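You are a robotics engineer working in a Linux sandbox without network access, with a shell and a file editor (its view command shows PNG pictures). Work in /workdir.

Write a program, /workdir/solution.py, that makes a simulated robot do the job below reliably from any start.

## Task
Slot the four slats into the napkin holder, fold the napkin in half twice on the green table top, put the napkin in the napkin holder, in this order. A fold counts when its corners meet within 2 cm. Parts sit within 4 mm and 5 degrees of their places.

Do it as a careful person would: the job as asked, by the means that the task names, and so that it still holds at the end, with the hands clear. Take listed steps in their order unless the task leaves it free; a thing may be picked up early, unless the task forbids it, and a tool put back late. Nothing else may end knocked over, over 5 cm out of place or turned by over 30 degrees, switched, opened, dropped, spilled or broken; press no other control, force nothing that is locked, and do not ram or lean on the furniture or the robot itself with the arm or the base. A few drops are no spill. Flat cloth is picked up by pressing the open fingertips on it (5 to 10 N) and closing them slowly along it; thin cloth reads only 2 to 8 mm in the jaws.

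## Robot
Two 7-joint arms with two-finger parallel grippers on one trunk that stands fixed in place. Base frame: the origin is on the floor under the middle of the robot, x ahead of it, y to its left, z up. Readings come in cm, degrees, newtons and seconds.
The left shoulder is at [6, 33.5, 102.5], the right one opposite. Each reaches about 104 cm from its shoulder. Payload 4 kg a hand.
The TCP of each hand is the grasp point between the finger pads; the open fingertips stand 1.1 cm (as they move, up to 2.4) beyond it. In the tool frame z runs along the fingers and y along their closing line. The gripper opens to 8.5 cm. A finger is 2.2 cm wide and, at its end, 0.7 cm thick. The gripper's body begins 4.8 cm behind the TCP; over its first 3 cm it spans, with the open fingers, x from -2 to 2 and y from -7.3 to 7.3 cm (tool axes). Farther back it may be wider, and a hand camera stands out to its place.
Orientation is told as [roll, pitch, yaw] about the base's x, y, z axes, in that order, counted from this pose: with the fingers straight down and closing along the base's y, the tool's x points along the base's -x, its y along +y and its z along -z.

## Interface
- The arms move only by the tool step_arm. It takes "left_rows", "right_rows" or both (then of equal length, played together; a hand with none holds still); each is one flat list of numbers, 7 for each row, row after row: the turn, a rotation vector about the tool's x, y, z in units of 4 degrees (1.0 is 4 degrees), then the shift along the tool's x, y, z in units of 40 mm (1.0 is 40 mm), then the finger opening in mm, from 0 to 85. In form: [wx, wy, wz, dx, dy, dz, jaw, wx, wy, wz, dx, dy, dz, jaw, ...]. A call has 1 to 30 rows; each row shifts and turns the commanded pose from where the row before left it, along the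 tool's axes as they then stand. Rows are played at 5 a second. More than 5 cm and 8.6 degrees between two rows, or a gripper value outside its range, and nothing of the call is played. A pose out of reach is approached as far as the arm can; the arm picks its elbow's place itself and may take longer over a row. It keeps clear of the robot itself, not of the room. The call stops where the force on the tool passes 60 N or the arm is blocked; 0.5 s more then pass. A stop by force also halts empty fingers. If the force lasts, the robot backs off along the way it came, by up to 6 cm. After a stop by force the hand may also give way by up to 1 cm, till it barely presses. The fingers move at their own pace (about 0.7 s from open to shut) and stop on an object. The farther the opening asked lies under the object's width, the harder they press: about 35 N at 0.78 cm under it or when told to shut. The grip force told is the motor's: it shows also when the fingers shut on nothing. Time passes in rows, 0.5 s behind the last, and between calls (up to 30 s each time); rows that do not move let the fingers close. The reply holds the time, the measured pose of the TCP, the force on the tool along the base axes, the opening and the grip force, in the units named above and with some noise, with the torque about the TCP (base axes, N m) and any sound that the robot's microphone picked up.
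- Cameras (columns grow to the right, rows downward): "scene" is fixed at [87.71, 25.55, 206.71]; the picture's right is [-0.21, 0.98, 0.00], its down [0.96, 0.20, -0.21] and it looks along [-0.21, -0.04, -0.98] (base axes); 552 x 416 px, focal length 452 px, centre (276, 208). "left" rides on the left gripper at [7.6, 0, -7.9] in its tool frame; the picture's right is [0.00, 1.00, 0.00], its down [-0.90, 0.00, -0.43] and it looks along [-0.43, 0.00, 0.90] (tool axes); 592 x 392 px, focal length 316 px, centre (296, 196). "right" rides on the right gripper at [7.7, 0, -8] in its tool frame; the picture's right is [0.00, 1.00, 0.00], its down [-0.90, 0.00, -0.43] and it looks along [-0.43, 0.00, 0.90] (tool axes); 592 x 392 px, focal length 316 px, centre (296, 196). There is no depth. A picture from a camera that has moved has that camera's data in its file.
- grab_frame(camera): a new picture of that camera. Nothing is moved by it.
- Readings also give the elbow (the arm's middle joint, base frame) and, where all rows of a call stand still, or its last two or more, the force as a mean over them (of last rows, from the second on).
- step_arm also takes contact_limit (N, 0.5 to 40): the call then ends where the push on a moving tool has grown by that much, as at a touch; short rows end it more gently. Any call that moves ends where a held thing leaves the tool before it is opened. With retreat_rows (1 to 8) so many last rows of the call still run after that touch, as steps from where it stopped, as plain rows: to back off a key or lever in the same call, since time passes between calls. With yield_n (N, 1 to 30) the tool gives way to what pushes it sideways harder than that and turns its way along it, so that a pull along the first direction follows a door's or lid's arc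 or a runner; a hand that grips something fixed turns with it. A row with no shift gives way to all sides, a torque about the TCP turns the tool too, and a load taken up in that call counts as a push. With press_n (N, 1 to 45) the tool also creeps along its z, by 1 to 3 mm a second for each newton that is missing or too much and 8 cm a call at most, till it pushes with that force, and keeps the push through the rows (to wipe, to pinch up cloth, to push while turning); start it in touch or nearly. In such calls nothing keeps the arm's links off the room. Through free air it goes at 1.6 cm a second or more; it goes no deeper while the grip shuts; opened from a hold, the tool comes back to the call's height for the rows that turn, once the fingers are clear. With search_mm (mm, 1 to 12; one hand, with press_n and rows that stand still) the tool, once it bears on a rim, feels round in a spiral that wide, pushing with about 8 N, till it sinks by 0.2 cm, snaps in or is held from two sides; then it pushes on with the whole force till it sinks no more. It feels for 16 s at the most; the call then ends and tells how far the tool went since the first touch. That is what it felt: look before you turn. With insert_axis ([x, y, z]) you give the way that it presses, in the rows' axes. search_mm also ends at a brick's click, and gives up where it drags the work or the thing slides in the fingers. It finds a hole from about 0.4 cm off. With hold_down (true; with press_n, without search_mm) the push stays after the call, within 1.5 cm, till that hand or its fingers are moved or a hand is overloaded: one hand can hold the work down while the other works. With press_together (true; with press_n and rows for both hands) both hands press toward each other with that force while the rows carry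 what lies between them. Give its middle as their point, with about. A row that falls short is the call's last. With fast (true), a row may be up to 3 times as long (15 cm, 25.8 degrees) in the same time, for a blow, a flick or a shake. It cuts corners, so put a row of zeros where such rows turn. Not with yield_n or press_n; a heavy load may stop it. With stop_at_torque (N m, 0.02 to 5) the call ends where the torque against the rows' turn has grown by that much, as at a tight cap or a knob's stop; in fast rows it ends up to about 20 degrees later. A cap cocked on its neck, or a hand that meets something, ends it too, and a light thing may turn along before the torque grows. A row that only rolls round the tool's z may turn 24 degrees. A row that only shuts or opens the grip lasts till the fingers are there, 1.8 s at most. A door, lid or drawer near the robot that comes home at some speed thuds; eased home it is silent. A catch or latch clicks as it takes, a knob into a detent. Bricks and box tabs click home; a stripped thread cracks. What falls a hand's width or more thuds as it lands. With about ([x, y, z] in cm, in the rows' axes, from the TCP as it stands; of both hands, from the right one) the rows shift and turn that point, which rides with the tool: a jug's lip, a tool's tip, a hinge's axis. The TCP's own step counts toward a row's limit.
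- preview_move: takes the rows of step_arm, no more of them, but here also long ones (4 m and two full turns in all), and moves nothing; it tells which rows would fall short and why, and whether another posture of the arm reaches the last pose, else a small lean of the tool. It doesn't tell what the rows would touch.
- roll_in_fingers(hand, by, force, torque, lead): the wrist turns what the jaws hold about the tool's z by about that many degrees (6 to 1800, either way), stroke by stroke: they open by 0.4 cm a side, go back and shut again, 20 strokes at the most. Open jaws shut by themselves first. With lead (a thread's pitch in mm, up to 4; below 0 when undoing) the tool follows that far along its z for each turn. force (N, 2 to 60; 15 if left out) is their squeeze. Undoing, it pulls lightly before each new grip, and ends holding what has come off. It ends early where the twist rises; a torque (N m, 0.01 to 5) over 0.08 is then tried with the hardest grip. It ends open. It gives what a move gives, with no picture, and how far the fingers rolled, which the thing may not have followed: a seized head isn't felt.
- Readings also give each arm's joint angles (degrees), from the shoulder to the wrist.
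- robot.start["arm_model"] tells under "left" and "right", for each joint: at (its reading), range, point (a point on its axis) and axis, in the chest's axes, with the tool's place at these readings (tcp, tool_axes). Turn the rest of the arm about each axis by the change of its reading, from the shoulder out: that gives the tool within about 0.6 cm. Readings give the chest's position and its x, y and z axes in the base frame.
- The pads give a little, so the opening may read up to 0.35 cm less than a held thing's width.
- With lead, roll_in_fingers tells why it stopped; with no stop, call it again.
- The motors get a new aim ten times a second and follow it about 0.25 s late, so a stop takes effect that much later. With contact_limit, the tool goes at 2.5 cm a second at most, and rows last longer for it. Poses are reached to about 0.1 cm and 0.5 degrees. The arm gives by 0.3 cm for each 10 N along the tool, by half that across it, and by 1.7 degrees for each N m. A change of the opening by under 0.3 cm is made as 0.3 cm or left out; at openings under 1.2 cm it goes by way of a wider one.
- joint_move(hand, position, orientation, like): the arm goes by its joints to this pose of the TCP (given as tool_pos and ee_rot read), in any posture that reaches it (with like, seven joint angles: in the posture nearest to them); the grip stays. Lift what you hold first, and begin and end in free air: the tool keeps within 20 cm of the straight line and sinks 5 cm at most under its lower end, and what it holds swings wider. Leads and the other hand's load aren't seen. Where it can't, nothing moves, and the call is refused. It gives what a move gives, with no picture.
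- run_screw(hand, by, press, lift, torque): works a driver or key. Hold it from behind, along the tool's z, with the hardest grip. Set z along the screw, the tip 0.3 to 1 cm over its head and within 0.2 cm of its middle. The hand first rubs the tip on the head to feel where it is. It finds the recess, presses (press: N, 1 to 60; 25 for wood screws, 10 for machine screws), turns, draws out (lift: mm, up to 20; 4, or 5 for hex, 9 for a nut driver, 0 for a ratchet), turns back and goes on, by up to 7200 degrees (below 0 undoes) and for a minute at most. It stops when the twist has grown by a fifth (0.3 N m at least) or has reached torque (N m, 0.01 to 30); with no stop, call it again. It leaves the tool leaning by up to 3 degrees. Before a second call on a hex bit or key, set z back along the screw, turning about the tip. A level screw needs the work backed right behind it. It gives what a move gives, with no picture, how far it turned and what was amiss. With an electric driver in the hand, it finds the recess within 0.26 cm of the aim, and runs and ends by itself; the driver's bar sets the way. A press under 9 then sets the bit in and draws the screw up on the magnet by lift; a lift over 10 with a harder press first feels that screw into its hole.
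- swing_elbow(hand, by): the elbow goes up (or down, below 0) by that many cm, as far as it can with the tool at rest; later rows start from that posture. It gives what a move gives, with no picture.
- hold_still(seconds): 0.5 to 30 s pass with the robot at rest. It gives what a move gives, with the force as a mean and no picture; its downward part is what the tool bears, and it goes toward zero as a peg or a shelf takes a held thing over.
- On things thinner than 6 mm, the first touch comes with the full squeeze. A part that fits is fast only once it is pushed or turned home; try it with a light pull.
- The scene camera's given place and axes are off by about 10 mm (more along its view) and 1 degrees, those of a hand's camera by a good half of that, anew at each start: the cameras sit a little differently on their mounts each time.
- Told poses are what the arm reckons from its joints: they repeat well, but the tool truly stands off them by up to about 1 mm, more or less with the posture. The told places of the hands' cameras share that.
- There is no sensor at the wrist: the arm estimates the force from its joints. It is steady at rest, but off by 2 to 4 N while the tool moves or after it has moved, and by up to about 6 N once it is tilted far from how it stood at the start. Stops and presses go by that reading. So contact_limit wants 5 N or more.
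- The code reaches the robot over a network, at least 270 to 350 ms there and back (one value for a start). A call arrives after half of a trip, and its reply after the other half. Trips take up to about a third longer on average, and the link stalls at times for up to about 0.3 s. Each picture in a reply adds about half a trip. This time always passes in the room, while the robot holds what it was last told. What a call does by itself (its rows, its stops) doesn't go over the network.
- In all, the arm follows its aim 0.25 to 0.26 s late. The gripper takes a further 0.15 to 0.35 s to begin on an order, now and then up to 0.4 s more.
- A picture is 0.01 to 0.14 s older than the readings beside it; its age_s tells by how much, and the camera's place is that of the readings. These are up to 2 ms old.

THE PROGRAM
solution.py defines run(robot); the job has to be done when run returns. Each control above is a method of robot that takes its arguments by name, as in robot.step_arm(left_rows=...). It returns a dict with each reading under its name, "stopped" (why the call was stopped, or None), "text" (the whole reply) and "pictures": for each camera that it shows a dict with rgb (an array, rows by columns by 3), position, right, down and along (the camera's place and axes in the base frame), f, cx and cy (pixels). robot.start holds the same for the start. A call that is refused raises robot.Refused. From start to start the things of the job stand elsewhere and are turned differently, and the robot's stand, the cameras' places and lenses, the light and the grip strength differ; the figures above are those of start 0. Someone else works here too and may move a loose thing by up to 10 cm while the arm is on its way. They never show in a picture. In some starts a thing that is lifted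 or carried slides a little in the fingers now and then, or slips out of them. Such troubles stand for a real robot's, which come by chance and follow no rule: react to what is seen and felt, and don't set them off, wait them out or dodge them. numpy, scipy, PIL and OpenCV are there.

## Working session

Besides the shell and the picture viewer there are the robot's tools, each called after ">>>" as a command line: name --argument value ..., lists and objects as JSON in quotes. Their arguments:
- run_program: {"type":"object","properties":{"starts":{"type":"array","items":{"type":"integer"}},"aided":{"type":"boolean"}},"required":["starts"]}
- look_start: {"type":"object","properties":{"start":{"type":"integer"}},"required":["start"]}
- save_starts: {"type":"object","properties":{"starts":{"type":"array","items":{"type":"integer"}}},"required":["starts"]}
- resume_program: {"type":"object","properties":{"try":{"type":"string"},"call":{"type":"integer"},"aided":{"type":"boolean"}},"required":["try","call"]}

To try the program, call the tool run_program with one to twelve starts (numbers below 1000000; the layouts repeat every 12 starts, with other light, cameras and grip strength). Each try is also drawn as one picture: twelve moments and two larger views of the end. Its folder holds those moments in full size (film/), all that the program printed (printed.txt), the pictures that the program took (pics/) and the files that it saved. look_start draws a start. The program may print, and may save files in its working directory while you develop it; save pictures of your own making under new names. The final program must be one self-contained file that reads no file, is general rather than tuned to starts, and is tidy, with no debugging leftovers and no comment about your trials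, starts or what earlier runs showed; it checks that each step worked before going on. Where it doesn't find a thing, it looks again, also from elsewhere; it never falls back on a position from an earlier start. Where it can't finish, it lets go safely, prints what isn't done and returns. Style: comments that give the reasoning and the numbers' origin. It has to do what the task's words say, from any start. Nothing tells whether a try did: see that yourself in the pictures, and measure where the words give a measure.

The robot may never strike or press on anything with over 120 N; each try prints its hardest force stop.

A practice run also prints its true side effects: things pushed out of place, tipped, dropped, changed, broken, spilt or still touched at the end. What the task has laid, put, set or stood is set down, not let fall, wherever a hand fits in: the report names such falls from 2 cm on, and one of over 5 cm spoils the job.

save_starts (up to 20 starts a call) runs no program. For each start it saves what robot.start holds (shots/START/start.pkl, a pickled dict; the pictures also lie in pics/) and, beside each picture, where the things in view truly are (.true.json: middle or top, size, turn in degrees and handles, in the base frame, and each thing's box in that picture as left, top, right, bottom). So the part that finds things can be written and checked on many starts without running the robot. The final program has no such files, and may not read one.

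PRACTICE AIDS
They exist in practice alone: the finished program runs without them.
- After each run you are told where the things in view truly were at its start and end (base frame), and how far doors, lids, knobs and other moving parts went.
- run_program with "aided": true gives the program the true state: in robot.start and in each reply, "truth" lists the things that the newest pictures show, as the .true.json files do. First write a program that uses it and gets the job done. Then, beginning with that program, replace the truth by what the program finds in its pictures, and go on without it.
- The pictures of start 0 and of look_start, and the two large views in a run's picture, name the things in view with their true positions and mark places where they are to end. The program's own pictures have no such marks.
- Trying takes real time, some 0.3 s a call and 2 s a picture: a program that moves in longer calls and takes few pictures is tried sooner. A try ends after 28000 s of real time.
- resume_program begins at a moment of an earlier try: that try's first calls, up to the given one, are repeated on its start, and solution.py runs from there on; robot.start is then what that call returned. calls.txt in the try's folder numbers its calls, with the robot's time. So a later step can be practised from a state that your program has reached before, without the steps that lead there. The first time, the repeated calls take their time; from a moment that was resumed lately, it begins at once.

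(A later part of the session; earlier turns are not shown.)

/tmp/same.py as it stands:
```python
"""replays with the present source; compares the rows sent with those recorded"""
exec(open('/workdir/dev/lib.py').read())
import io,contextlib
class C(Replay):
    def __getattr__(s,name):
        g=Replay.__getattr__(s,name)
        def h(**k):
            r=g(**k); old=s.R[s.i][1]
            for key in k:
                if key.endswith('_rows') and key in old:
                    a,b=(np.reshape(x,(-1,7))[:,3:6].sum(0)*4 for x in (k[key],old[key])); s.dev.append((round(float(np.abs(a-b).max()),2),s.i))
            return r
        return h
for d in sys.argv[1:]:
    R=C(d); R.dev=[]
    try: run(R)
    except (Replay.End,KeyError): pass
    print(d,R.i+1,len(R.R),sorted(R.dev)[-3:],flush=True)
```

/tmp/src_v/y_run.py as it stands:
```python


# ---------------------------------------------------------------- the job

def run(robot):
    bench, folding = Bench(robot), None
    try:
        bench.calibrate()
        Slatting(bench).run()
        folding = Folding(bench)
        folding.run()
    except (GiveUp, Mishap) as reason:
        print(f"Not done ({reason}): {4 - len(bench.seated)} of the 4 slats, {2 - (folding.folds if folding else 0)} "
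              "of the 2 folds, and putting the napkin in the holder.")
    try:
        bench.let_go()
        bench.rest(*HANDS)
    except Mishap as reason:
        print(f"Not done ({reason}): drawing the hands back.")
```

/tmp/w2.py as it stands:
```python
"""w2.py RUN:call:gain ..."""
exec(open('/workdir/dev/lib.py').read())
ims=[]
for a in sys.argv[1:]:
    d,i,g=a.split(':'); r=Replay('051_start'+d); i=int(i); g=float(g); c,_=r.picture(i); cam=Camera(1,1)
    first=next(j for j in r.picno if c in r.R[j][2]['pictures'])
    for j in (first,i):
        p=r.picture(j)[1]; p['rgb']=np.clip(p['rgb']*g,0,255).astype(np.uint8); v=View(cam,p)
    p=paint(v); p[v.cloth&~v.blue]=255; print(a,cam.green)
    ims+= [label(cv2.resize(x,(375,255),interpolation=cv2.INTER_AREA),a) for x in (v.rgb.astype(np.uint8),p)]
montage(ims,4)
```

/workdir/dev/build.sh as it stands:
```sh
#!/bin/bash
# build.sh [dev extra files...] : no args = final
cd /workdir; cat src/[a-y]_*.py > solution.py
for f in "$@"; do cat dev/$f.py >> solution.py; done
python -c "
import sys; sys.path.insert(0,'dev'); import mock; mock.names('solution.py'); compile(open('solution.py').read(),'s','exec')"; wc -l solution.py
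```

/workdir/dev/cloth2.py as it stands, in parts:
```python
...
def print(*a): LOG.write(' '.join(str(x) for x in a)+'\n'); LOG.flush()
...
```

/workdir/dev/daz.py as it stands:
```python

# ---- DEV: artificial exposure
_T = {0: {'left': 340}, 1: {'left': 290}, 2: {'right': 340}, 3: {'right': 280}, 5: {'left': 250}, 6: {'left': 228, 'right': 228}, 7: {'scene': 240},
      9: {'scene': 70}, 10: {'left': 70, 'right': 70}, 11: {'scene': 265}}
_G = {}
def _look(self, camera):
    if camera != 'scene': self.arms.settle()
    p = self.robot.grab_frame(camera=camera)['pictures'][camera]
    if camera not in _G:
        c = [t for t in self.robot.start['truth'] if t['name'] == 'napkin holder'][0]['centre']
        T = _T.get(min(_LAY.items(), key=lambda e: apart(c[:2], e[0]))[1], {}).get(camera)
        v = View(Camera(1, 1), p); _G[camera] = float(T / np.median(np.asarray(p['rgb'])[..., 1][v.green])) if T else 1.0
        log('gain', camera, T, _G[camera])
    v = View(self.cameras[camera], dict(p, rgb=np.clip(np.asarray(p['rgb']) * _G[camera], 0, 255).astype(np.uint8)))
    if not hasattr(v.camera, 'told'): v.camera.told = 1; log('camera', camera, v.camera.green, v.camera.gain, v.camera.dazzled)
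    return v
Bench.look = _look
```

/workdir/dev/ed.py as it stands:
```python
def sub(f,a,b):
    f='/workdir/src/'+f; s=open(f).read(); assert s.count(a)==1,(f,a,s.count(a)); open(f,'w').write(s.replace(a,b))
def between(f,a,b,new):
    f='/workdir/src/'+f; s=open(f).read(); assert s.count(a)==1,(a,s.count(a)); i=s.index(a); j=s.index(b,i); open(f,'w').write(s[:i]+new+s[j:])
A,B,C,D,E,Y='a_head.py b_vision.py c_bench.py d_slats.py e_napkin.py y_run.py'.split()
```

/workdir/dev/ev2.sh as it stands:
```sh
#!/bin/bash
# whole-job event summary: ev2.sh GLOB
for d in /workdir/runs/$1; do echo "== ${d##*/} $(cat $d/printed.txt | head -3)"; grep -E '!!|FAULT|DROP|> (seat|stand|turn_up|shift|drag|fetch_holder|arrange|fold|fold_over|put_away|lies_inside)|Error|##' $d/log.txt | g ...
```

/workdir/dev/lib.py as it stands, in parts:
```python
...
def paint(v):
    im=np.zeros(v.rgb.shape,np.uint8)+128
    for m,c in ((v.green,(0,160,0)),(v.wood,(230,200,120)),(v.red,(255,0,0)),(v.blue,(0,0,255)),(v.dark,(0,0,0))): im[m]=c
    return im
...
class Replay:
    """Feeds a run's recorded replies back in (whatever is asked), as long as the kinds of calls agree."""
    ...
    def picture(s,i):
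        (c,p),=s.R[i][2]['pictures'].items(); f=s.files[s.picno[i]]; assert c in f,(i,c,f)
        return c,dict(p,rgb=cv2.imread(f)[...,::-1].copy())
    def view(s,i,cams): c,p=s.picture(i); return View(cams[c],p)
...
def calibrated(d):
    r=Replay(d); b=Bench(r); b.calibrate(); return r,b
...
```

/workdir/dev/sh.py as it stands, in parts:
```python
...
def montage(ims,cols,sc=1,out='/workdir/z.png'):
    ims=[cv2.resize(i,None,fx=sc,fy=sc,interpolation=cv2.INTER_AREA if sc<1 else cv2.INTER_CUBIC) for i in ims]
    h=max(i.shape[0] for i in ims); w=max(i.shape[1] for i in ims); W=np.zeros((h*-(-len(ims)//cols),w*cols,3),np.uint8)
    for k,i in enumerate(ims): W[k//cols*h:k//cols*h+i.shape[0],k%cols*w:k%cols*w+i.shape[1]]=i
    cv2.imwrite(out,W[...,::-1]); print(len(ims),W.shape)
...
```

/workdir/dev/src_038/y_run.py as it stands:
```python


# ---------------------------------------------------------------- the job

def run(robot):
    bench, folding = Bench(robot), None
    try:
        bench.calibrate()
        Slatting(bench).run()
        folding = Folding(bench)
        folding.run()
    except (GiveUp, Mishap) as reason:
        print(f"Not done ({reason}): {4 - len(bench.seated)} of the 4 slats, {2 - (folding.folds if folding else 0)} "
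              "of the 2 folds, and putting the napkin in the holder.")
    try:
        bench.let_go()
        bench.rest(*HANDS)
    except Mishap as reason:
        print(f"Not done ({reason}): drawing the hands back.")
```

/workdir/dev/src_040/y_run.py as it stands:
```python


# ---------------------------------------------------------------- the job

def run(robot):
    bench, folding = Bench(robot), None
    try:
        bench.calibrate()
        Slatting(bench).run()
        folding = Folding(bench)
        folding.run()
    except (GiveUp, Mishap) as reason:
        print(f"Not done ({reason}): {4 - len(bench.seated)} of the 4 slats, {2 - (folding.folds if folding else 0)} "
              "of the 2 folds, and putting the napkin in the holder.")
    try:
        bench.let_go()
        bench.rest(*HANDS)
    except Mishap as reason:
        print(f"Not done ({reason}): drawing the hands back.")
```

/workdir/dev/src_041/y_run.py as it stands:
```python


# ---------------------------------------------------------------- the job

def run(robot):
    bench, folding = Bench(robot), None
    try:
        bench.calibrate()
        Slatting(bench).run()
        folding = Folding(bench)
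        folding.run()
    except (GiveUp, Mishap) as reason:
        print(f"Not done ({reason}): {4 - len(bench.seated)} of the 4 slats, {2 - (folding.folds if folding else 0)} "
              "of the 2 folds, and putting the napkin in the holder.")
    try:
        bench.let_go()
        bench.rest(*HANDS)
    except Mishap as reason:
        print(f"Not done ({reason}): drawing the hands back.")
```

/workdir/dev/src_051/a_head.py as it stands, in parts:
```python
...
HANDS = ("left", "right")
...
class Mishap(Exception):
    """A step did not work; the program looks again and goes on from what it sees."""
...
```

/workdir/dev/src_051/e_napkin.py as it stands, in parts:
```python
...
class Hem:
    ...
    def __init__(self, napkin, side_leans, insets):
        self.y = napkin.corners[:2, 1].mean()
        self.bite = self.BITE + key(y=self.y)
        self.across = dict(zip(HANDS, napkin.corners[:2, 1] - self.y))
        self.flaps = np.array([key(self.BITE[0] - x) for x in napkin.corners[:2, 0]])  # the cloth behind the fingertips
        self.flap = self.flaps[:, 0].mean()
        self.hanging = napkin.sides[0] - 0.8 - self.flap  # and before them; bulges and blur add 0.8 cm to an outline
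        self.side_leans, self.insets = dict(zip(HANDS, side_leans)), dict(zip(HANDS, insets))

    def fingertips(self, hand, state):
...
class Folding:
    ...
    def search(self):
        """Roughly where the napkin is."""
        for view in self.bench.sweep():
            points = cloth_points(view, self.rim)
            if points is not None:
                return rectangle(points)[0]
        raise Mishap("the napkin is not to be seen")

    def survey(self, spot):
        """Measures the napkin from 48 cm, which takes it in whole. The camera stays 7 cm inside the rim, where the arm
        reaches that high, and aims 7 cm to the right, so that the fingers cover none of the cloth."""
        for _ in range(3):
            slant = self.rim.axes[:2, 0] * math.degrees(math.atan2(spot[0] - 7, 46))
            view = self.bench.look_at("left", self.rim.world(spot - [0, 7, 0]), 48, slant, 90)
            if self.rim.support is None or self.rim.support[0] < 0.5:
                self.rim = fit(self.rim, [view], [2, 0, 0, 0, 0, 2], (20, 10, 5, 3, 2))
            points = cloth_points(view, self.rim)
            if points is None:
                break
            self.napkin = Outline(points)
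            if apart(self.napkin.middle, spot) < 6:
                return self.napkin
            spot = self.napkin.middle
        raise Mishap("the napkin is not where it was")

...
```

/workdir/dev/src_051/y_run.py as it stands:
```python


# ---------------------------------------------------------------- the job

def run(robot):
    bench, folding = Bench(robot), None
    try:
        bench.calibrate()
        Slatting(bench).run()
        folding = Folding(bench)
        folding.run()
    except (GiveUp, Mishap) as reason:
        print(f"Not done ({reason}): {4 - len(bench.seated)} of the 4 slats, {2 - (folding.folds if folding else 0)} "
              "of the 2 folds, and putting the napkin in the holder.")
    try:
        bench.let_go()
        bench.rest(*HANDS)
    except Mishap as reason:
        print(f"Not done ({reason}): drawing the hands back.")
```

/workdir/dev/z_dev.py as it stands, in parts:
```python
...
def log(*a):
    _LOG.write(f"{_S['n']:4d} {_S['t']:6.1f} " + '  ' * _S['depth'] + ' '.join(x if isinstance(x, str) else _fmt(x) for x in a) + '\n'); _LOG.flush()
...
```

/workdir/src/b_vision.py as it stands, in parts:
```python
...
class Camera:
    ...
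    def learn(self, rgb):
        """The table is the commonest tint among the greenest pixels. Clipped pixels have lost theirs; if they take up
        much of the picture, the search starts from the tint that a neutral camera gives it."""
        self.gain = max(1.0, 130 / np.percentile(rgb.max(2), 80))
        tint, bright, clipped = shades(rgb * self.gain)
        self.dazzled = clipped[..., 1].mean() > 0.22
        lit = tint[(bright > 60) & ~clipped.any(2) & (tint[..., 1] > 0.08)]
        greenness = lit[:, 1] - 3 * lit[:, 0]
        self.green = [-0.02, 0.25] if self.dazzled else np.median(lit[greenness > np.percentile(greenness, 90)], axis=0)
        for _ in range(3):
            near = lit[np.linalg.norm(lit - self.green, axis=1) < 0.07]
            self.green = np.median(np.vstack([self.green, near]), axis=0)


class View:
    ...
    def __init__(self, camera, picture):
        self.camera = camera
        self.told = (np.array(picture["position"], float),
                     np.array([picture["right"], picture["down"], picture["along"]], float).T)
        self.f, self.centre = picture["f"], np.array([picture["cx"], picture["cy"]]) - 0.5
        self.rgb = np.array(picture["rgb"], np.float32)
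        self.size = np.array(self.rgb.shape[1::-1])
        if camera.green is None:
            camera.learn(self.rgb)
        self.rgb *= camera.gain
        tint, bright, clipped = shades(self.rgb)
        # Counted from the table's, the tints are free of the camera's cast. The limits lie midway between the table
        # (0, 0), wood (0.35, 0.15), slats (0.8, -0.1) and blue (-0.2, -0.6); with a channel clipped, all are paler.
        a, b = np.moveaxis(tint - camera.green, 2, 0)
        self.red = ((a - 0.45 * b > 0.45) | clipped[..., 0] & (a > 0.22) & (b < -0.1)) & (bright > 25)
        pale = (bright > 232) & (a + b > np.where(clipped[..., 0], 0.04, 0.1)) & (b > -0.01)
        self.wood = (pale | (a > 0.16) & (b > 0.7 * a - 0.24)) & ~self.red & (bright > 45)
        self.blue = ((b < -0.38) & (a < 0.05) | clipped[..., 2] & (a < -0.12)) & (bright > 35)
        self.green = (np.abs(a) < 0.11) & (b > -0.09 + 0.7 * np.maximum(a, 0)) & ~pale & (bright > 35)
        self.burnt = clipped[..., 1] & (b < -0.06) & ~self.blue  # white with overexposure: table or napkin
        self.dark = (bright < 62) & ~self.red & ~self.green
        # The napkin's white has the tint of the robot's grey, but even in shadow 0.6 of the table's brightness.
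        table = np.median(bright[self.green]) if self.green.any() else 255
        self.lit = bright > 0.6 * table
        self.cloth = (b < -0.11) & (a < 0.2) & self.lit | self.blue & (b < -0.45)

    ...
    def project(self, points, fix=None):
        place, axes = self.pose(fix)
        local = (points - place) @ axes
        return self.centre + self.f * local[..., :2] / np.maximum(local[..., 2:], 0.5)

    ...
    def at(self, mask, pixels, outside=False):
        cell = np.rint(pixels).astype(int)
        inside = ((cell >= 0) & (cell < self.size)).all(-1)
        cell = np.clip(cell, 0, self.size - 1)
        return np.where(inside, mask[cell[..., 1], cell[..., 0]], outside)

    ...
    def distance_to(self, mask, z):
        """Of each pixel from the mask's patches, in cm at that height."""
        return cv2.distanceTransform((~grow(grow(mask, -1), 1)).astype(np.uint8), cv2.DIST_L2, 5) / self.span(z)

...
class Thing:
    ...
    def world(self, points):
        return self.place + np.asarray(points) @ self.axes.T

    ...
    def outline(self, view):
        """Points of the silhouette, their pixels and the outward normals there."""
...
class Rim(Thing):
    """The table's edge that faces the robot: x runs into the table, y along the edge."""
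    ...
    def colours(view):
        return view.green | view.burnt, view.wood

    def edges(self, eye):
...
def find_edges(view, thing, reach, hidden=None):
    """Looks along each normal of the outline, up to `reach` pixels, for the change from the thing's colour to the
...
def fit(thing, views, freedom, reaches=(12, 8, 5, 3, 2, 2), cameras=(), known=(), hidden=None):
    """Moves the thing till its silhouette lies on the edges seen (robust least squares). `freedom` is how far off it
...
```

```bash
cd /workdir; dev/ev2.sh '052_*' | cut -c1-900; grep -h "camera \|gain " runs/052_start{164,113,109,119}/log.txt; python dev/cs.py '052_start164'; python dev/cs.py '052_start114'; grep -h "survey\|rim" runs/052_start{164,113}/log.txt | grep -v '> ' | cut -c1-220 | head -24
```

```text
== 052_start108 Not done (the slat is no longer where it was): 3 of the 4 slats, 2 of the 2 folds, and putting the napkin in the holder.
49 !slat is no longer where it was @take;69 !slat is no longer where it was @take;89 !slat is no longer where it was @take;109 !slat is no longer where it was @take;129 !slat is no longer where it was @take;149 !slat is no longer where it was @take;187 stand;244 !slat is no longer where it was @take;274 !slat is no longer where it was @take;304 !slat is no longer where it was @take;407 !slat is no longer where it was @take;444 stand;474 seat;570 !a slat is missing @run;644 !slat is no longer where it was @take;696 !slat is no longer where it was @take;733 stand;758 !slat is no longer where it was @take;800 !slat is no longer where it was @take;842 !slat is no longer where it was @take;844 !! GiveUp the slat is no longer where it was [run:1862, run:1777, str, run:995];

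== 052_start109 Not done (the napkin does not lie flat and square): 0 of the 4 slats, 2 of the 2 folds, and putting the napkin in the holder.
53 seat;85 seat;88 !slat has slid in the fingers @handle;89 stand;118 seat;149 seat;181 seat;186 !slat does not go in @handle;188 stand;216 seat;234 fold;261 !napkin does not come to the table's edge @fold;267 !napkin does not lie flat and square @run;273 !napkin does not lie flat and square @run;279 !napkin does not lie flat and square @run;285 !napkin does not lie flat and square @run;291 !napkin does not lie flat and square @run;297 !napkin does not lie flat and square @run;297 !! GiveUp the napkin does not lie flat and square [str, run:1862, run:1779, run:1479];

== 052_start110 
51 seat;80 seat;110 seat;140 stand;164 !slat is no longer where it was @take;184 !slat is no longer where it was @take;208 stand;233 !slat is no longer where it was @take;253 !slat is no longer where it was @take;278 stand;303 !slat is no longer where it was @take;323 !slat is no longer where it was @take;348 stand;349 [r9 the held thing left th];351 !slat slipped out @carry;367 turn_up;386 seat;405 fold;433 arrange;444 fold_over;470 arrange;481 put_away;504 lies_inside;

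== 052_start113 Not done (the napkin does not lie flat and square): 0 of the 4 slats, 2 of the 2 folds, and putting the napkin in the holder.
52 seat;83 seat;115 seat;146 seat;165 fold;192 !napkin does not come to the table's edge @fold;198 arrange;208 fold;235 !napkin does not come to the table's edge @fold;241 !napkin does not lie flat and square @run;247 !napkin does not lie flat and square @run;253 arrange;263 fold;290 !napkin does not come to the table's edge @fold;296 !napkin does not lie flat and square @run;302 !napkin does not lie flat and square @run;302 !! GiveUp the napkin does not lie flat and square [str, run:1862, run:1779, run:1479];

== 052_start114 
52 seat;82 seat;111 seat;142 stand;172 seat;189 fold;217 arrange;228 fold_over;254 arrange;265 put_away;290 lies_inside;

== 052_start115 
54 seat;83 seat;85 [r6 the held thing left th];86 !slat slipped out @carry;102 turn_up;121 seat;150 seat;206 stand;235 seat;252 fold;280 arrange;291 fold_over;317 arrange;328 put_away;353 lies_inside;

== 052_start117 
53 seat;82 seat;112 seat;143 stand;173 seat;193 fold;221 arrange;232 fold_over;258 arrange;269 put_away;294 lies_inside;

== 052_start118 
52 seat;82 seat;111 seat;141 stand;171 seat;188 fold;216 arrange;227 fold_over;253 arrange;264 put_away;289 lies_inside;

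== 052_start119 Not done (the napkin does not lie flat and square): 0 of the 4 slats, 2 of the 2 folds, and putting the napkin in the holder.
57 seat;87 seat;116 seat;146 stand;175 seat;192 arrange;202 fold;224 !napkin is not in the fingers @scoop;233 arrange;243 fold;264 [r8 the force on the tool ];264 !a move was cut short @carry;275 arrange;285 fold;307 !napkin is not in the fingers @scoop;320 arrange;330 !napkin does not lie flat and square @run;339 !napkin does not lie flat and square @run;348 !napkin does not lie flat and square @run;357 !napkin does not lie flat and square @run;357 !! GiveUp the napkin does not lie flat and square [str, run:1862, run:1779, run:1479];

== 052_start135 
51 seat;57 !slat does not go in @handle;59 stand;87 seat;115 seat;143 seat;172 stand;199 seat;220 fold;248 arrange;259 fold_over;285 arrange;296 put_away;319 lies_inside;

== 052_start160 
53 seat;83 seat;114 seat;144 stand;173 seat;191 fold;219 arrange;229 fold_over;255 arrange;266 put_away;289 lies_inside;

== 052_start164 Not done (the napkin does not lie flat and square): 0 of the 4 slats, 0 of the 2 folds, and putting the napkin in the holder.
52 seat;81 seat;111 seat;140 seat;161 fold;188 !napkin does not come to the table's edge @fold;197 arrange;207 fold;253 arrange;264 fold_over;290 arrange;301 put_away;320 mv 30 l[70.6,4.42,95.68][89,15,-22] F[-3.9,29.6,3.2] w0.29 j[-129,-62,44] r[70.45,-4.47,97.43][90,15,8] F[2.0,-30.0,-0.7] w0.36 j[12,66,61] ## left hand out of reach, approached as far as the arm can: row 29 (row 29: the arm would meet the other arm; short by 1.0 cm and 1.0 degrees);320 !a move was cut short @carry;321 mv 4 l[70.83,4.23,103.29][89,15,-22] F[-4.0,35.5,-3.2] w0.29 j[-132,-71,48] r[70.72,-4.3,104.9][90,15,9] F[2.9,-36.0,4.8] w0.36 j[10,78,62] ## right hand out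 of reach, approached as far as the arm can: row 4 (row 4: the arm would meet the other arm; short by 1.3 cm and 0.0 degrees);322 [r18 the arm was blocked (h];322 !a move was cut short @carry;336 !napkin does not lie flat and square @run;345 !napkin d

   3   10.7     gain scene None 1.00
   3   10.7     camera scene [-0.05000000074505806, 0.25] 1.00 False
   6   19.4   gain right None 1.00
   6   19.4   camera right [-0.029999999329447746, 0.25] 1.00 False
  19   48.9   gain left None 1.00
  19   48.9   camera left [-0.05000000074505806, 0.23000000417232513] 1.00 False
   3   10.8     gain scene None 1.00
   3   10.8     camera scene [-0.019999999552965164, 0.23000000417232513] 1.00 False
   6   19.6   gain right None 1.00
   6   19.6   camera right [-0.09000000357627869, 0.2199999988079071] 1.00 False
  19   49.3   gain left 250 1.80
  19   49.3   camera left [-0.03, 0.27] 1.00 True
   3   10.7     gain scene None 1.00
   3   10.7     camera scene [-0.019999999552965164, 0.2199999988079071] 1.00 False
   6   19.4   gain right None 1.00
   6   19.4   camera right [-0.009999999776482582, 0.27000001072883606] 1.00 False
  19   48.7   gain left 290 1.81
  19   48.7   camera left [-0.01, 0.27] 1.00 True
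   3   10.8     gain scene 265 1.54
   3   10.8     camera scene [-0.04, 0.2] 1.00 True
   6   17.1     gain right None 1.00
   6   17.1     camera right [-0.05000000074505806, 0.20999999344348907] 1.00 False
  24   63.3   gain left None 1.00
  24   63.3   camera left [-0.07000000029802322, 0.20000000298023224] 1.00 False
== 052_start164
  30 72.2 variant 8 None
   170 fold  top 74.1 s[33.0,33.0] t-2.0 f0.93
  188 410.6 !! Mishap the napkin does not come to the table's edge [run:1472, next_step:1498, fold:1660, to_rim:1646]
   216 fold  top 74.2 s[32.9,33.6] t-2.6 f0.91
    244 left seen-exp [3.  2.5] true-seen [[3.8, -2.0], [0.0, -0.0]]
    246 right seen-exp [-0.5  1.6] true-seen [[0.1, -0.2]]
   273 fold_over [-0.6,-6.0] [0.1,-4.6] top 75.7 s[32.9,15.7] t1.0 f0.86
    281 left seen-exp [0.4 0.6] true-seen [[0.0, -0.1]]
    283 right seen-exp [2.  0.7] true-seen []
   305 put_away max 6.6 [[0.0,0.0,0.0],[-0.6,-2.1,0.3],[-1.1,-6.5,0.1],[-1.1,-5.9,0.0]] top 76.5 
  320 ## left hand out of reach, approached as far as the arm can: row 29 (row 29: the arm would meet the other arm; short by 1.0 cm and 1.0 degrees)
  320 704.4 !! Mishap a move was cut short [next_step:1498, put_away:1727, carry:1600, go:739]
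  321 ## right hand out of reach, approached as far as the arm can: row 4 (row 4: the arm would meet the other arm; short by 1.3 cm and 0.0 degrees)
  322 ## stopped in row 18 (right hand): the arm was blocked (hand on the other arm); the commanded pose is now the measured one
  322 710.9 !! Mishap a move was cut short [run:1478, let_go:1759, carry:1600, go:739]
  336 753.4 !! Mishap the napkin does not lie flat and square [run:1862, run:1779, run:1472, next_step:1497]
  345 766.8 !! Mishap the napkin does not lie flat and square [run:1862, run:1779, run:1472, next_step:1497]
  354 781.9 !! Mishap the napkin does not lie flat and square [run:1862, run:1779, run:1472, next_step:1497]
  363 796.1 !! Mishap the napkin does not lie flat and square [run:1862, run:1779, run:1472, next_step:1497]
  372 810.2 !! Mishap the napkin does not lie flat and square [run:1862, run:1779, run:1472, next_step:1497]
  372 810.2 !! GiveUp the napkin does not lie flat and square [str, run:1862, run:1779, run:1479]
== 052_start114
  30 71.4 variant 6 None
   198 fold  top 74.1 s[33.6,32.9] t-1.9 f0.93
    208 left seen-exp [-0.8 -0.8] true-seen [[0.0, -0.2]]
    210 right seen-exp [-0.1 -1.4] true-seen [[0.2, -0.0]]
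   237 fold_over [-0.1,0.6] [0.2,-0.6] top 75.9 s[33.1,16.9] t2.1 f0.92
    245 left seen-exp [0.3 1.9] true-seen [[0.1, -0.1], [0.2, -0.8]]
    247 right seen-exp [1.  1.7] true-seen []
   269 put_away max 1.1 [[-0.1,-0.7,0.1],[-0.3,-0.1,0.2],[-0.1,0.4,0.3],[0.0,0.0,0.0]] top 77.0 
 160  356.6   rim [49.93, 25.0, 74.14] -0.09 [0.45]
 160  356.6 < survey O m[74.6,24.6] s[33.2,33.0] t1.5 f0.92 c[[58.1,40.2],[58.4,8.8],[90.9,9.1],[89.5,41.3]] cpu0.1
 170  376.5       rim [48.95, 25.0, 74.14] 2.09 [0.3]
 170  376.5     < survey O m[64.6,25.9] s[33.0,33.0] t-2.0 f0.93 c[[48.5,42.1],[48.1,10.6],[80.4,10.2],[79.8,42.3]] cpu0.1
 179  393.4       rim [48.65, 24.99, 74.14] 2.41 [0.26]
 179  393.4     < survey O m[64.0,26.2] s[32.4,33.5] t-2.3 f0.92 c[[49.5,42.0],[47.9,10.5],[79.9,11.0],[78.6,42.9]] cpu0.1
 188  410.6       rim [49.92, 25.04, 74.14] 0.02 [0.43]
 188  410.6     < survey O m[63.2,27.5] s[30.2,33.7] t2.0 f0.90 c[[49.3,42.2],[48.8,10.9],[78.7,12.7],[75.7,44.7]] cpu0.1
 188  410.6     !! Mishap the napkin does not come to the table's edge [run:1472, next_step:1498, fold:1660, to_rim:1646]
 196  423.4   rim [49.92, 25.04, 74.14] -0.06 [0.42]
 196  423.4 < survey O m[63.2,27.6] s[30.1,33.7] t1.8 f0.90 c[[49.4,42.2],[48.8,11.0],[78.7,12.6],[75.6,44.7]] cpu0.1
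 206  440.3   rim [49.9, 25.04, 74.14] -0.02 [0.34]
 206  440.3 < survey O m[71.7,25.7] s[34.0,33.5] t2.9 f0.90 c[[54.5,41.5],[56.0,9.5],[88.0,10.6],[85.9,43.1]] cpu0.1
 216  459.3       rim [48.83, 25.04, 74.14] 2.12 [0.42]
 216  459.3     < survey O m[64.4,25.4] s[32.9,33.6] t-2.6 f0.91 c[[48.3,42.1],[47.8,10.9],[79.9,10.2],[79.7,42.1]] cpu0.1
 225  476.4       rim [48.66, 25.04, 74.14] 2.50 [0.21]
 225  476.4     < survey O m[64.0,26.2] s[31.8,33.9] t-3.2 f0.92 c[[49.3,41.9],[48.0,10.7],[79.6,11.0],[78.2,42.8]] cpu0.1
 234  493.6       rim [49.92, 25.09, 74.14] 0.04 [0.42]
 234  493.6     < survey O m[63.1,27.2] s[30.0,33.5] t1.9 f0.90 c[[48.7,41.8],[48.6,10.7],[78.5,12.3],[75.7,44.1]] cpu0.1
 252  539.0   rim [49.94, 25.09, 74.14] -0.09 [0.98]
 252  539.0 < survey O m[65.1,27.5] s[15.6,32.8] t-5.1 f0.89 c[[60.9,43.9],[57.5,12.3],[71.1,10.7],[73.5,42.7]] cpu0.1
 263  561.6 < survey O m[68.8,20.6] s[32.9,15.3] t0.2 f0.88 c[[53.3,27.7],[52.6,14.3],[85.1,14.3],[85.0,26.0]] cpu0.1
 273  580.1     < survey O m[63.7,20.5] s[32.9,15.7] t1.0 f0.86 c[[48.2,26.7],[47.5,13.8],[80.2,14.9],[80.0,26.7]] cpu0.1
 289  622.1 < survey O m[61.1,21.1] s[17.1,15.6] t9.3 f0.86 c[[51.6,27.1],[54.4,12.4],[70.1,15.4],[67.7,28.4]] cpu0.1
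```

```bash
cd /workdir; export OMP_NUM_THREADS=1 OPENBLAS_NUM_THREADS=1; grep -h "  rim \[" runs/0{41,42,51,52}_*/log.txt | awk '{print $NF}' | tr -d '[]' | sort -n | awk '{a[NR]=$1} END{print NR, a[1],a[int(NR*.1)],a[int(NR*.25)],a[int(NR*.5)],a[NR]}'; for d in runs/0{42,51,52}_*; do echo -n "$(basename $d):$(grep -c '  rim \[' $d/log.txt)/$(grep -m1 '  rim \[' $d/log.txt | awk '{print $4,$7,$8}') "; done; sed -n 1,26p dev/cl.py | cut -c1-250; cat > /tmp/r.py <<'E'
exec(open('/workdir/dev/lib.py').read())
r,b=calibrated('052_start164'); v=r.view(160,b.cameras); rim=Rim([49.93,25,74.14],np.eye(3))
P,px,n=rim.outline(v)
for k in range(20,len(px),22):
    line=px[k]+np.arange(-6,7,1)[:,None]*n[k]
    print(''.join('g' if v.at(v.green,q) else 'B' if v.at(v.burnt,q) else 'w' if v.at(v.wood,q) else '.' for q in line), [v.rgb[int(q[1]),int(q[0])].astype(int).tolist() for q in line[[2,5,6,7,8,12]]])
E
python /tmp/r.py
```

```text
97 0.0 0.0 0.16 0.34 1.0
042_start12:1/[49.96, 0.08 [0.88] 042_start13:1/[49.76, 0.05 [0.78] 042_start14:1/[49.84, 0.02 [0.74] 042_start15:1/[49.78, 0.01 [0.74] 042_start16:1/[49.73, 0.00 [0.7] 042_start17:1/[49.87, 0.12 [0.66] 042_start18:1/[49.16, 0.54 [0.94] 042_start19:1/[49.85, -0.08 [0.74] 042_start20:1/[49.86, 0.03 [0.72] 042_start21:1/[49.83, -0.00 [0.78] 042_start22:1/[49.74, 0.04 [0.77] 042_start23:1/[49.84, 0.05 [0.69] 051_start111:1/[49.86, -0.21 [0.66] 051_start123:1/[49.84, 0.03 [0.63] 051_start124:1/[49.79, 0.01 [0.82] 051_start160:0/ 051_start164:8/[50.07, -0.49 [0.15] 051_start171:1/[49.89, 0.14 [0.74] 051_start18:1/[49.92, 0.09 [0.92] 051_start184:1/[49.74, 0.03 [0.86] 051_start201:1/[49.74, 0.03 [0.76] 051_start218:1/[49.79, 0.13 [0.79] 051_start227:1/[49.86, 0.05 [0.72] 051_start246:1/[49.79, -0.07 [0.67] 052_start108:0/ 052_start109:10/[49.85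, -0.12 [0.42] 052_start110:1/[49.97, 0.06 [0.85] 052_start113:18/[49.83, 0.12 [0.36] 052_start114:1/[50.0, -0.07 [0.71] 052_start115:1/[49.94, -0.17 [1.0] 052_start117:1/[49.74, 0.03 [0.82] 052_start118:1/[49.89, -0.02 [0.74] 052_start119:22/[61.19, -0.14 [0.0] 052_start135:1/[49.83, 0.29 [0.7] 052_start160:1/[49.8, -0.01 [0.8] 052_start164:10/[49.93, -0.09 [0.45] 
def _brief(s):
    return f"O m{_F.rim.world(s.middle)[:2].round(1).tolist()} s{s.sides.round(1).tolist()} t{s.turn:.1f} f{s.fullness:.2f} c{_F.rim.world(s.corners)[:, :2].round(1).tolist()}".replace(', ', ',')
Outline.brief = _brief
_fi = Folding.__init__
def _fi2(s, b):
    global _F; _F = s; _S['all'] = 0; _fi(s, b)
Folding.__init__ = _fi2
_fit2 = fit
def fit(thing, views, freedom, *a, **k):
    r = _fit(thing, views, freedom, *a, **k)
    who = _tb.extract_stack()[-2].name
    if who in ('close_on', 'seat', 'calibrate', 'inspect_holder', 'put_away', '<genexpr>') : log('fit', r, 'd', thing.local(r.place))
    if who == 'survey': log('rim', r.place, azimuth_of(r.axes[:, 0]), r.support)
    return r
_cc = cloth_corner
def cloth_corner(view, rim, expected, outward):
    c = _cc(view, rim, expected, outward)
    log('corner', 'left' if outward[1] > 0 else 'right', rim.world(expected), c is not None and rim.world(c)); return c
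_rel = Folding.release
def _release(s, *a):
    if PEEK:
        for h in HANDS: s.bench.robot.grab_frame(camera=h)
    _rel(s, *a)
Folding.release = _release
_trace(Folding, 'survey', 'arrange', 'to_rim', 'fold', 'fold_over', 'put_away', 'lies_inside', 'let_go', 'lane', 'search')
............. [[175, 163, 151], [176, 162, 152], [175, 161, 151], [175, 162, 151], [175, 162, 151], [174, 161, 151]]
gggggggg.wwww [[243, 252, 204], [238, 243, 204], [153, 146, 116], [156, 138, 113], [165, 143, 120], [162, 140, 119]]
BBBBBgg..wwww [[255, 255, 219], [251, 254, 214], [208, 199, 164], [214, 191, 161], [221, 193, 164], [222, 192, 164]]
BBBBB..wwwwww [[254, 254, 238], [255, 255, 231], [192, 179, 150], [179, 157, 128], [189, 162, 134], [187, 160, 134]]
BBBBB..wwwwww [[254, 255, 227], [255, 255, 226], [193, 182, 148], [174, 149, 117], [188, 154, 124], [184, 152, 121]]
```

```bash
cd /workdir; export OMP_NUM_THREADS=1 OPENBLAS_NUM_THREADS=1; cat > /tmp/r.py <<'E'
exec(open('/workdir/dev/lib.py').read())
r,b=calibrated('052_start164'); ims=[]
for i in (160,170):
  v=r.view(i,b.cameras); rim=Rim([49.93,25,74.14],np.eye(3))
  P,n,e,c=find_edges(v,rim,5); print(len(P),c,((v.project(rim.world(P))*n).sum(1)-e).round(1)[::4])
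  p=paint(v); p[v.burnt]=255; q=v.rgb.astype(np.uint8)
  for x in v.project(rim.world(P)).astype(int): p[x[1],x[0]-6]=(255,0,255)
  ims+=[q,p]
montage([cv2.resize(x,(400,265)) for x in ims],4)
E
python /tmp/r.py; grep -h "table\|calibrate\|variant\|search_holder" runs/052_start119/log.txt | head -8 | cut -c1-200
```

```text
54 118 [ 1.8 -0.3 -0.3 -0.2 -0.4 -0.2 -0.2 -0.2  0.1  0.2  0.1  0.1  0.   0.1]
56 138 [-0.2 -0.1  0.1  0.4  0.6  1.3  0.9  0.3  0.7  1.1  1.1  0.5  0.   0.1]
4 (265, 1600, 3)
   0    0.0 > calibrate
   0    0.0   > search_holder
  35   86.8 < calibrate None cpu3.8
  35   86.8 variant 11 None
```

View /workdir/z.png

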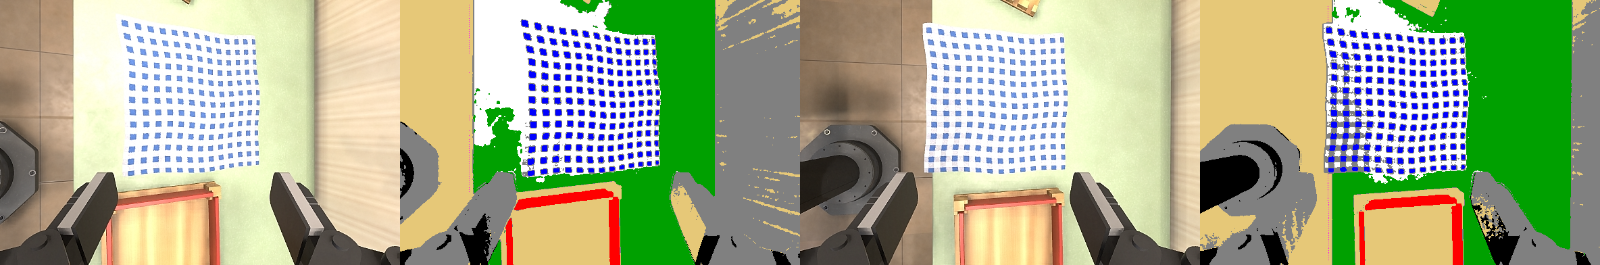

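```bash
cd /workdir; export OMP_NUM_THREADS=1 OPENBLAS_NUM_THREADS=1; cat > /tmp/ed5.py <<'E'
exec(open('/workdir/dev/ed.py').read())
sub(B,'''        return view.green | view.burnt, view.wood
''','''        return view.green | view.cloth, view.wood  # in glare the table is as white as the napkin
''')
sub(E,'''            if self.rim.support is None or self.rim.support[0] < 0.5:
                self.rim = fit(self.rim, [view], [2, 0, 0, 0, 0, 2], (20, 10, 5, 3, 2))
''','''            if self.rim.support is None:
                hidden = {view: view.distance_to(view.blue, self.bench.level) < 3}
                rim = fit(self.rim, [view], [2, 0, 0, 0, 0, 2], (30, 20, 10, 5, 3, 2), hidden=hidden)
                if rim.support[0] < 0.3:
                    raise Mishap("the table's edge is not to be seen")
                self.rim = rim
''')
E
python /tmp/ed5.py; grep -h "gain " runs/052_start{108,110}/log.txt; grep -h -B3 "no longer" runs/052_start110/log.txt | grep "fit\|pic" | cut -c1-110 | head -4; sed -i "s/Replay('051_start'+d)/Replay(d.replace('\/','_start'))/" /tmp/w2.py; sed -i 's/; p\[v.cloth&~v.blue\]=255; print/; p[v.burnt]=255; print/' /tmp/w2.py; G=$(grep -h "gain right" runs/052_start110/log.txt | awk '{print $NF}'); H=$(grep -h "gain left" runs/052_start108/log.txt | awk '{print $NF}'); python /tmp/w2.py 052/110:164:$G 052/108:49:$H; python - <<E
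exec(open('/workdir/dev/lib.py').read())
for d,i,g in (('052_start110',164,$G),('052_start108',49,$H)):
    x=np.clip(Replay(d).picture(i)[1]['rgb']*g,0,255).astype(int)
    for y in (60,150,250): print([x[y,k].tolist() for k in range(284,310,5)])
E
```

```text
   3   10.8     gain scene None 1.00
   6   19.2   gain right None 1.00
  20   49.6   gain left 340 2.00
   3   10.9     gain scene None 1.00
   6   19.8   gain right 340 1.63
  19   50.6   gain left None 1.00
 164  369.6       pic right na[67.7,-7.4,76.1]89.0/0 si[68.0,3.0,77.0]179.0/0 si[57.4,-7.3,77.0]89.0/0 si[67.6
 164  369.6       fit S[57.78, 20.52, 75.71] y89.5 p0.2 r0.1 s[0.26] d [0.0, 0.19, -0.0]
 184  416.8       pic right na[67.7,-7.4,76.1]89.0/0 si[68.0,3.0,77.0]179.0/0 si[57.4,-7.3,77.0]89.0/0 si[67.6
 184  416.8       fit S[57.8, 20.5, 75.69] y89.3 p0.2 r0.5 s[0.23] d [0.01, 0.18, 0.01]
052/110:164:1.63 [0.08 0.23]
052/108:49:2.00 [-0.03  0.21]
4 (255, 1500, 3)
[[255, 255, 252], [255, 255, 254], [255, 255, 246], [255, 255, 246], [255, 255, 244], [255, 255, 246]]
[[255, 255, 246], [255, 255, 228], [255, 228, 182], [255, 195, 169], [255, 185, 159], [255, 143, 118]]
[[255, 254, 200], [247, 244, 197], [255, 215, 174], [255, 208, 182], [255, 208, 180], [255, 166, 140]]
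[[255, 255, 254], [255, 255, 252], [255, 255, 255], [255, 255, 252], [255, 255, 254], [255, 255, 252]]
[[240, 94, 64], [255, 198, 170], [255, 200, 170], [238, 160, 122], [206, 220, 172], [232, 252, 196]]
[[228, 114, 96], [246, 140, 120], [246, 136, 116], [162, 106, 74], [154, 120, 84], [174, 140, 102]]
```

View /workdir/z.png

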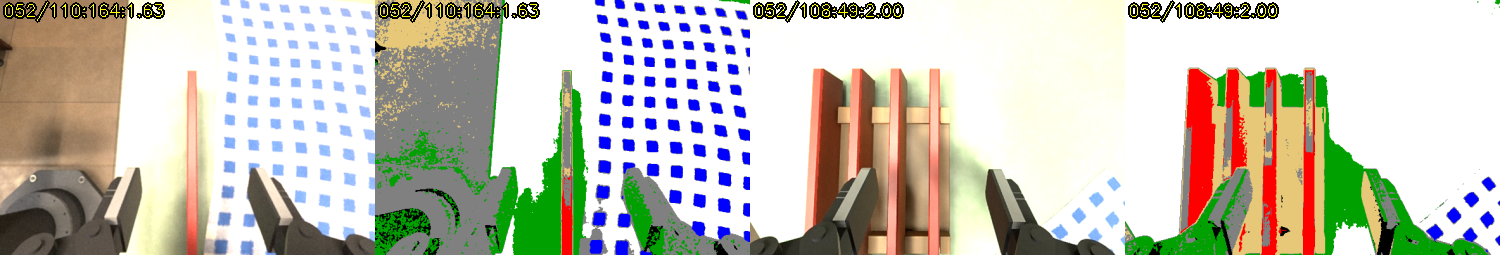

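```bash
cd /workdir; export OMP_NUM_THREADS=1 OPENBLAS_NUM_THREADS=1; cat > /tmp/ed6.py <<'E'
exec(open('/workdir/dev/ed.py').read())
sub(B,"clipped[..., 0] & (a > 0.22) & (b < -0.1)","clipped[..., 0] & (a > 0.15) & (b < -0.03)")
sub(B,'''        self.green = [-0.02, 0.25] if self.dazzled else np.median(lit[greenness > np.percentile(greenness, 90)], axis=0)
''','''        self.green = np.median(lit[greenness > np.percentile(greenness, 90)], axis=0)
        if self.dazzled:
            self.green, lit = [-0.02, 0.25], lit[lit[:, 0] < 0.04]
''')
sub(B,'''much of the picture, the search starts from the tint that a neutral camera gives it."""''','''much of the picture, the search starts from its usual tint and keeps off the floor's, which is redder."""''')
E
python /tmp/ed6.py; python - <<'E'
import glob,re,numpy as np
R={}
for f in sorted(glob.glob('/workdir/runs/0[345]*_start*/log.txt')):
    step=None; last=None
    for l in open(f):
        m=re.search(r'> (fold|fold_over|put_away)\b',l)
        if m: step=m[1]
        m=re.search(r'< survey O m\S+ s\[(.*?)\] t\S+ f(\S+) c(\S+)',l)
        if m: last=(eval(m[1]),float(m[2]),np.array(eval(m[3])))
        if ' pic scene' in l and step and last and abs(last[2][:2,0].mean()-47.8)<1.5:
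            c=last[2]; R.setdefault(step,{})[f.split('/')[-2]]=(round(c[0,1]-c[1,1],1),round(c[3,1]-c[2,1],1),*last[0],last[1])
for k,v in R.items():
    a=np.array(list(v.values())); print(k,len(a)); print(np.percentile(a,[0,3,10,50,90,97,100],axis=0).T.round(2)); print(sorted((x[0],n) for n,x in v.items())[:5])
E
```

```text
fold 68
[[30.6  31.2  31.7  31.8  32.   32.   32.8 ]
 [31.5  31.7  31.8  31.9  32.1  32.2  32.9 ]
 [30.   30.33 33.2  33.5  33.6  33.7  34.3 ]
 [32.8  32.9  32.9  33.   33.33 33.6  34.1 ]
 [ 0.9   0.91  0.92  0.92  0.93  0.93  0.94]]
[(np.float64(30.6), '052_start113'), (np.float64(31.1), '052_start164'), (np.float64(31.2), '042_start22'), (np.float64(31.4), '052_start109'), (np.float64(31.6), '042_start17')]
fold_over 66
[[12.9  14.86 15.5  15.9  16.   16.1  16.6 ]
 [11.8  14.4  14.5  15.   16.   16.9  17.3 ]
 [14.2  15.95 16.35 33.1  33.35 33.51 34.  ]
 [15.7  16.49 16.8  16.9  17.25 17.8  19.6 ]
 [ 0.86  0.87  0.91  0.92  0.92  0.92  0.93]]
[(np.float64(12.9), '052_start164'), (np.float64(14.0), '034_start34'), (np.float64(14.9), '034_start26'), (np.float64(15.2), '034_start24'), (np.float64(15.4), '034_start29')]
put_away 54
[[13.   15.34 15.7  16.   16.2  16.38 16.5 ]
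 [14.5  16.   16.   16.4  17.07 17.78 19.1 ]
 [15.2  16.42 16.5  16.7  17.   17.14 19.1 ]
 [14.9  16.66 16.83 17.4  17.8  18.22 22.  ]
 [ 0.81  0.89  0.89  0.91  0.92  0.92  0.93]]
[(np.float64(13.0), '052_start164'), (np.float64(15.1), '042_start14'), (np.float64(15.5), '030_start34'), (np.float64(15.6), '038_start30'), (np.float64(15.7), '038_start26')]
```

```bash
cd /workdir; export OMP_NUM_THREADS=1 OPENBLAS_NUM_THREADS=1; cat > /tmp/ed7.py <<'E'
exec(open('/workdir/dev/ed.py').read())
sub(E,'''        self.side_leans, self.insets = dict(zip(HANDS, side_leans)), dict(zip(HANDS, insets))
''','''        # On an edge of under 15.3 cm the hands would touch each other, so they take it nearer its corners.
        cramped = max(0.0, 15.3 - np.ptp(napkin.corners[:2, 1])) / 2
        self.side_leans, self.insets = dict(zip(HANDS, side_leans)), dict(zip(HANDS, np.subtract(insets, cramped)))
''')
E
python /tmp/ed7.py; python /tmp/same.py 051_start{111,124,18} > /tmp/g1.txt 2>&1 & python /tmp/same.py 051_start{218,227,246} > /tmp/g2.txt 2>&1; wait; cat /tmp/g1.txt /tmp/g2.txt; sed -i "s/^_T = .*/_T = {0: {'left': 340}, 1: {'left': 290}, 2: {'right': 340}, 3: {'left': 270}, 5: {'left': 250}, 6: {'left': 228, 'right': 228}, 7: {'left': 215},/; s/^      9: .*/      9: {'left': 235}, 10: {'left': 240, 'scene': 225}, 11: {'scene': 250}}/" dev/daz.py; dev/build.sh z_dev var cl daz; awk 'length>120{print FILENAME": "FNR}' src/*.py
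```

```text
051_start111 294 294 [(0.0, 293), (0.05, 246), (0.05, 247)]
051_start124 300 300 [(0.0, 295), (0.0, 296), (0.0, 299)]
051_start18 301 301 [(0.0, 296), (0.0, 297), (0.0, 300)]
051_start218 301 301 [(0.2, 95), (0.37, 4), (0.96, 72)]
051_start227 294 294 [(0.0, 289), (0.0, 290), (0.0, 293)]
051_start246 296 296 [(0.0, 291), (0.0, 292), (0.0, 295)]
UNDEFINED _F in _brief
1940 solution.py
```

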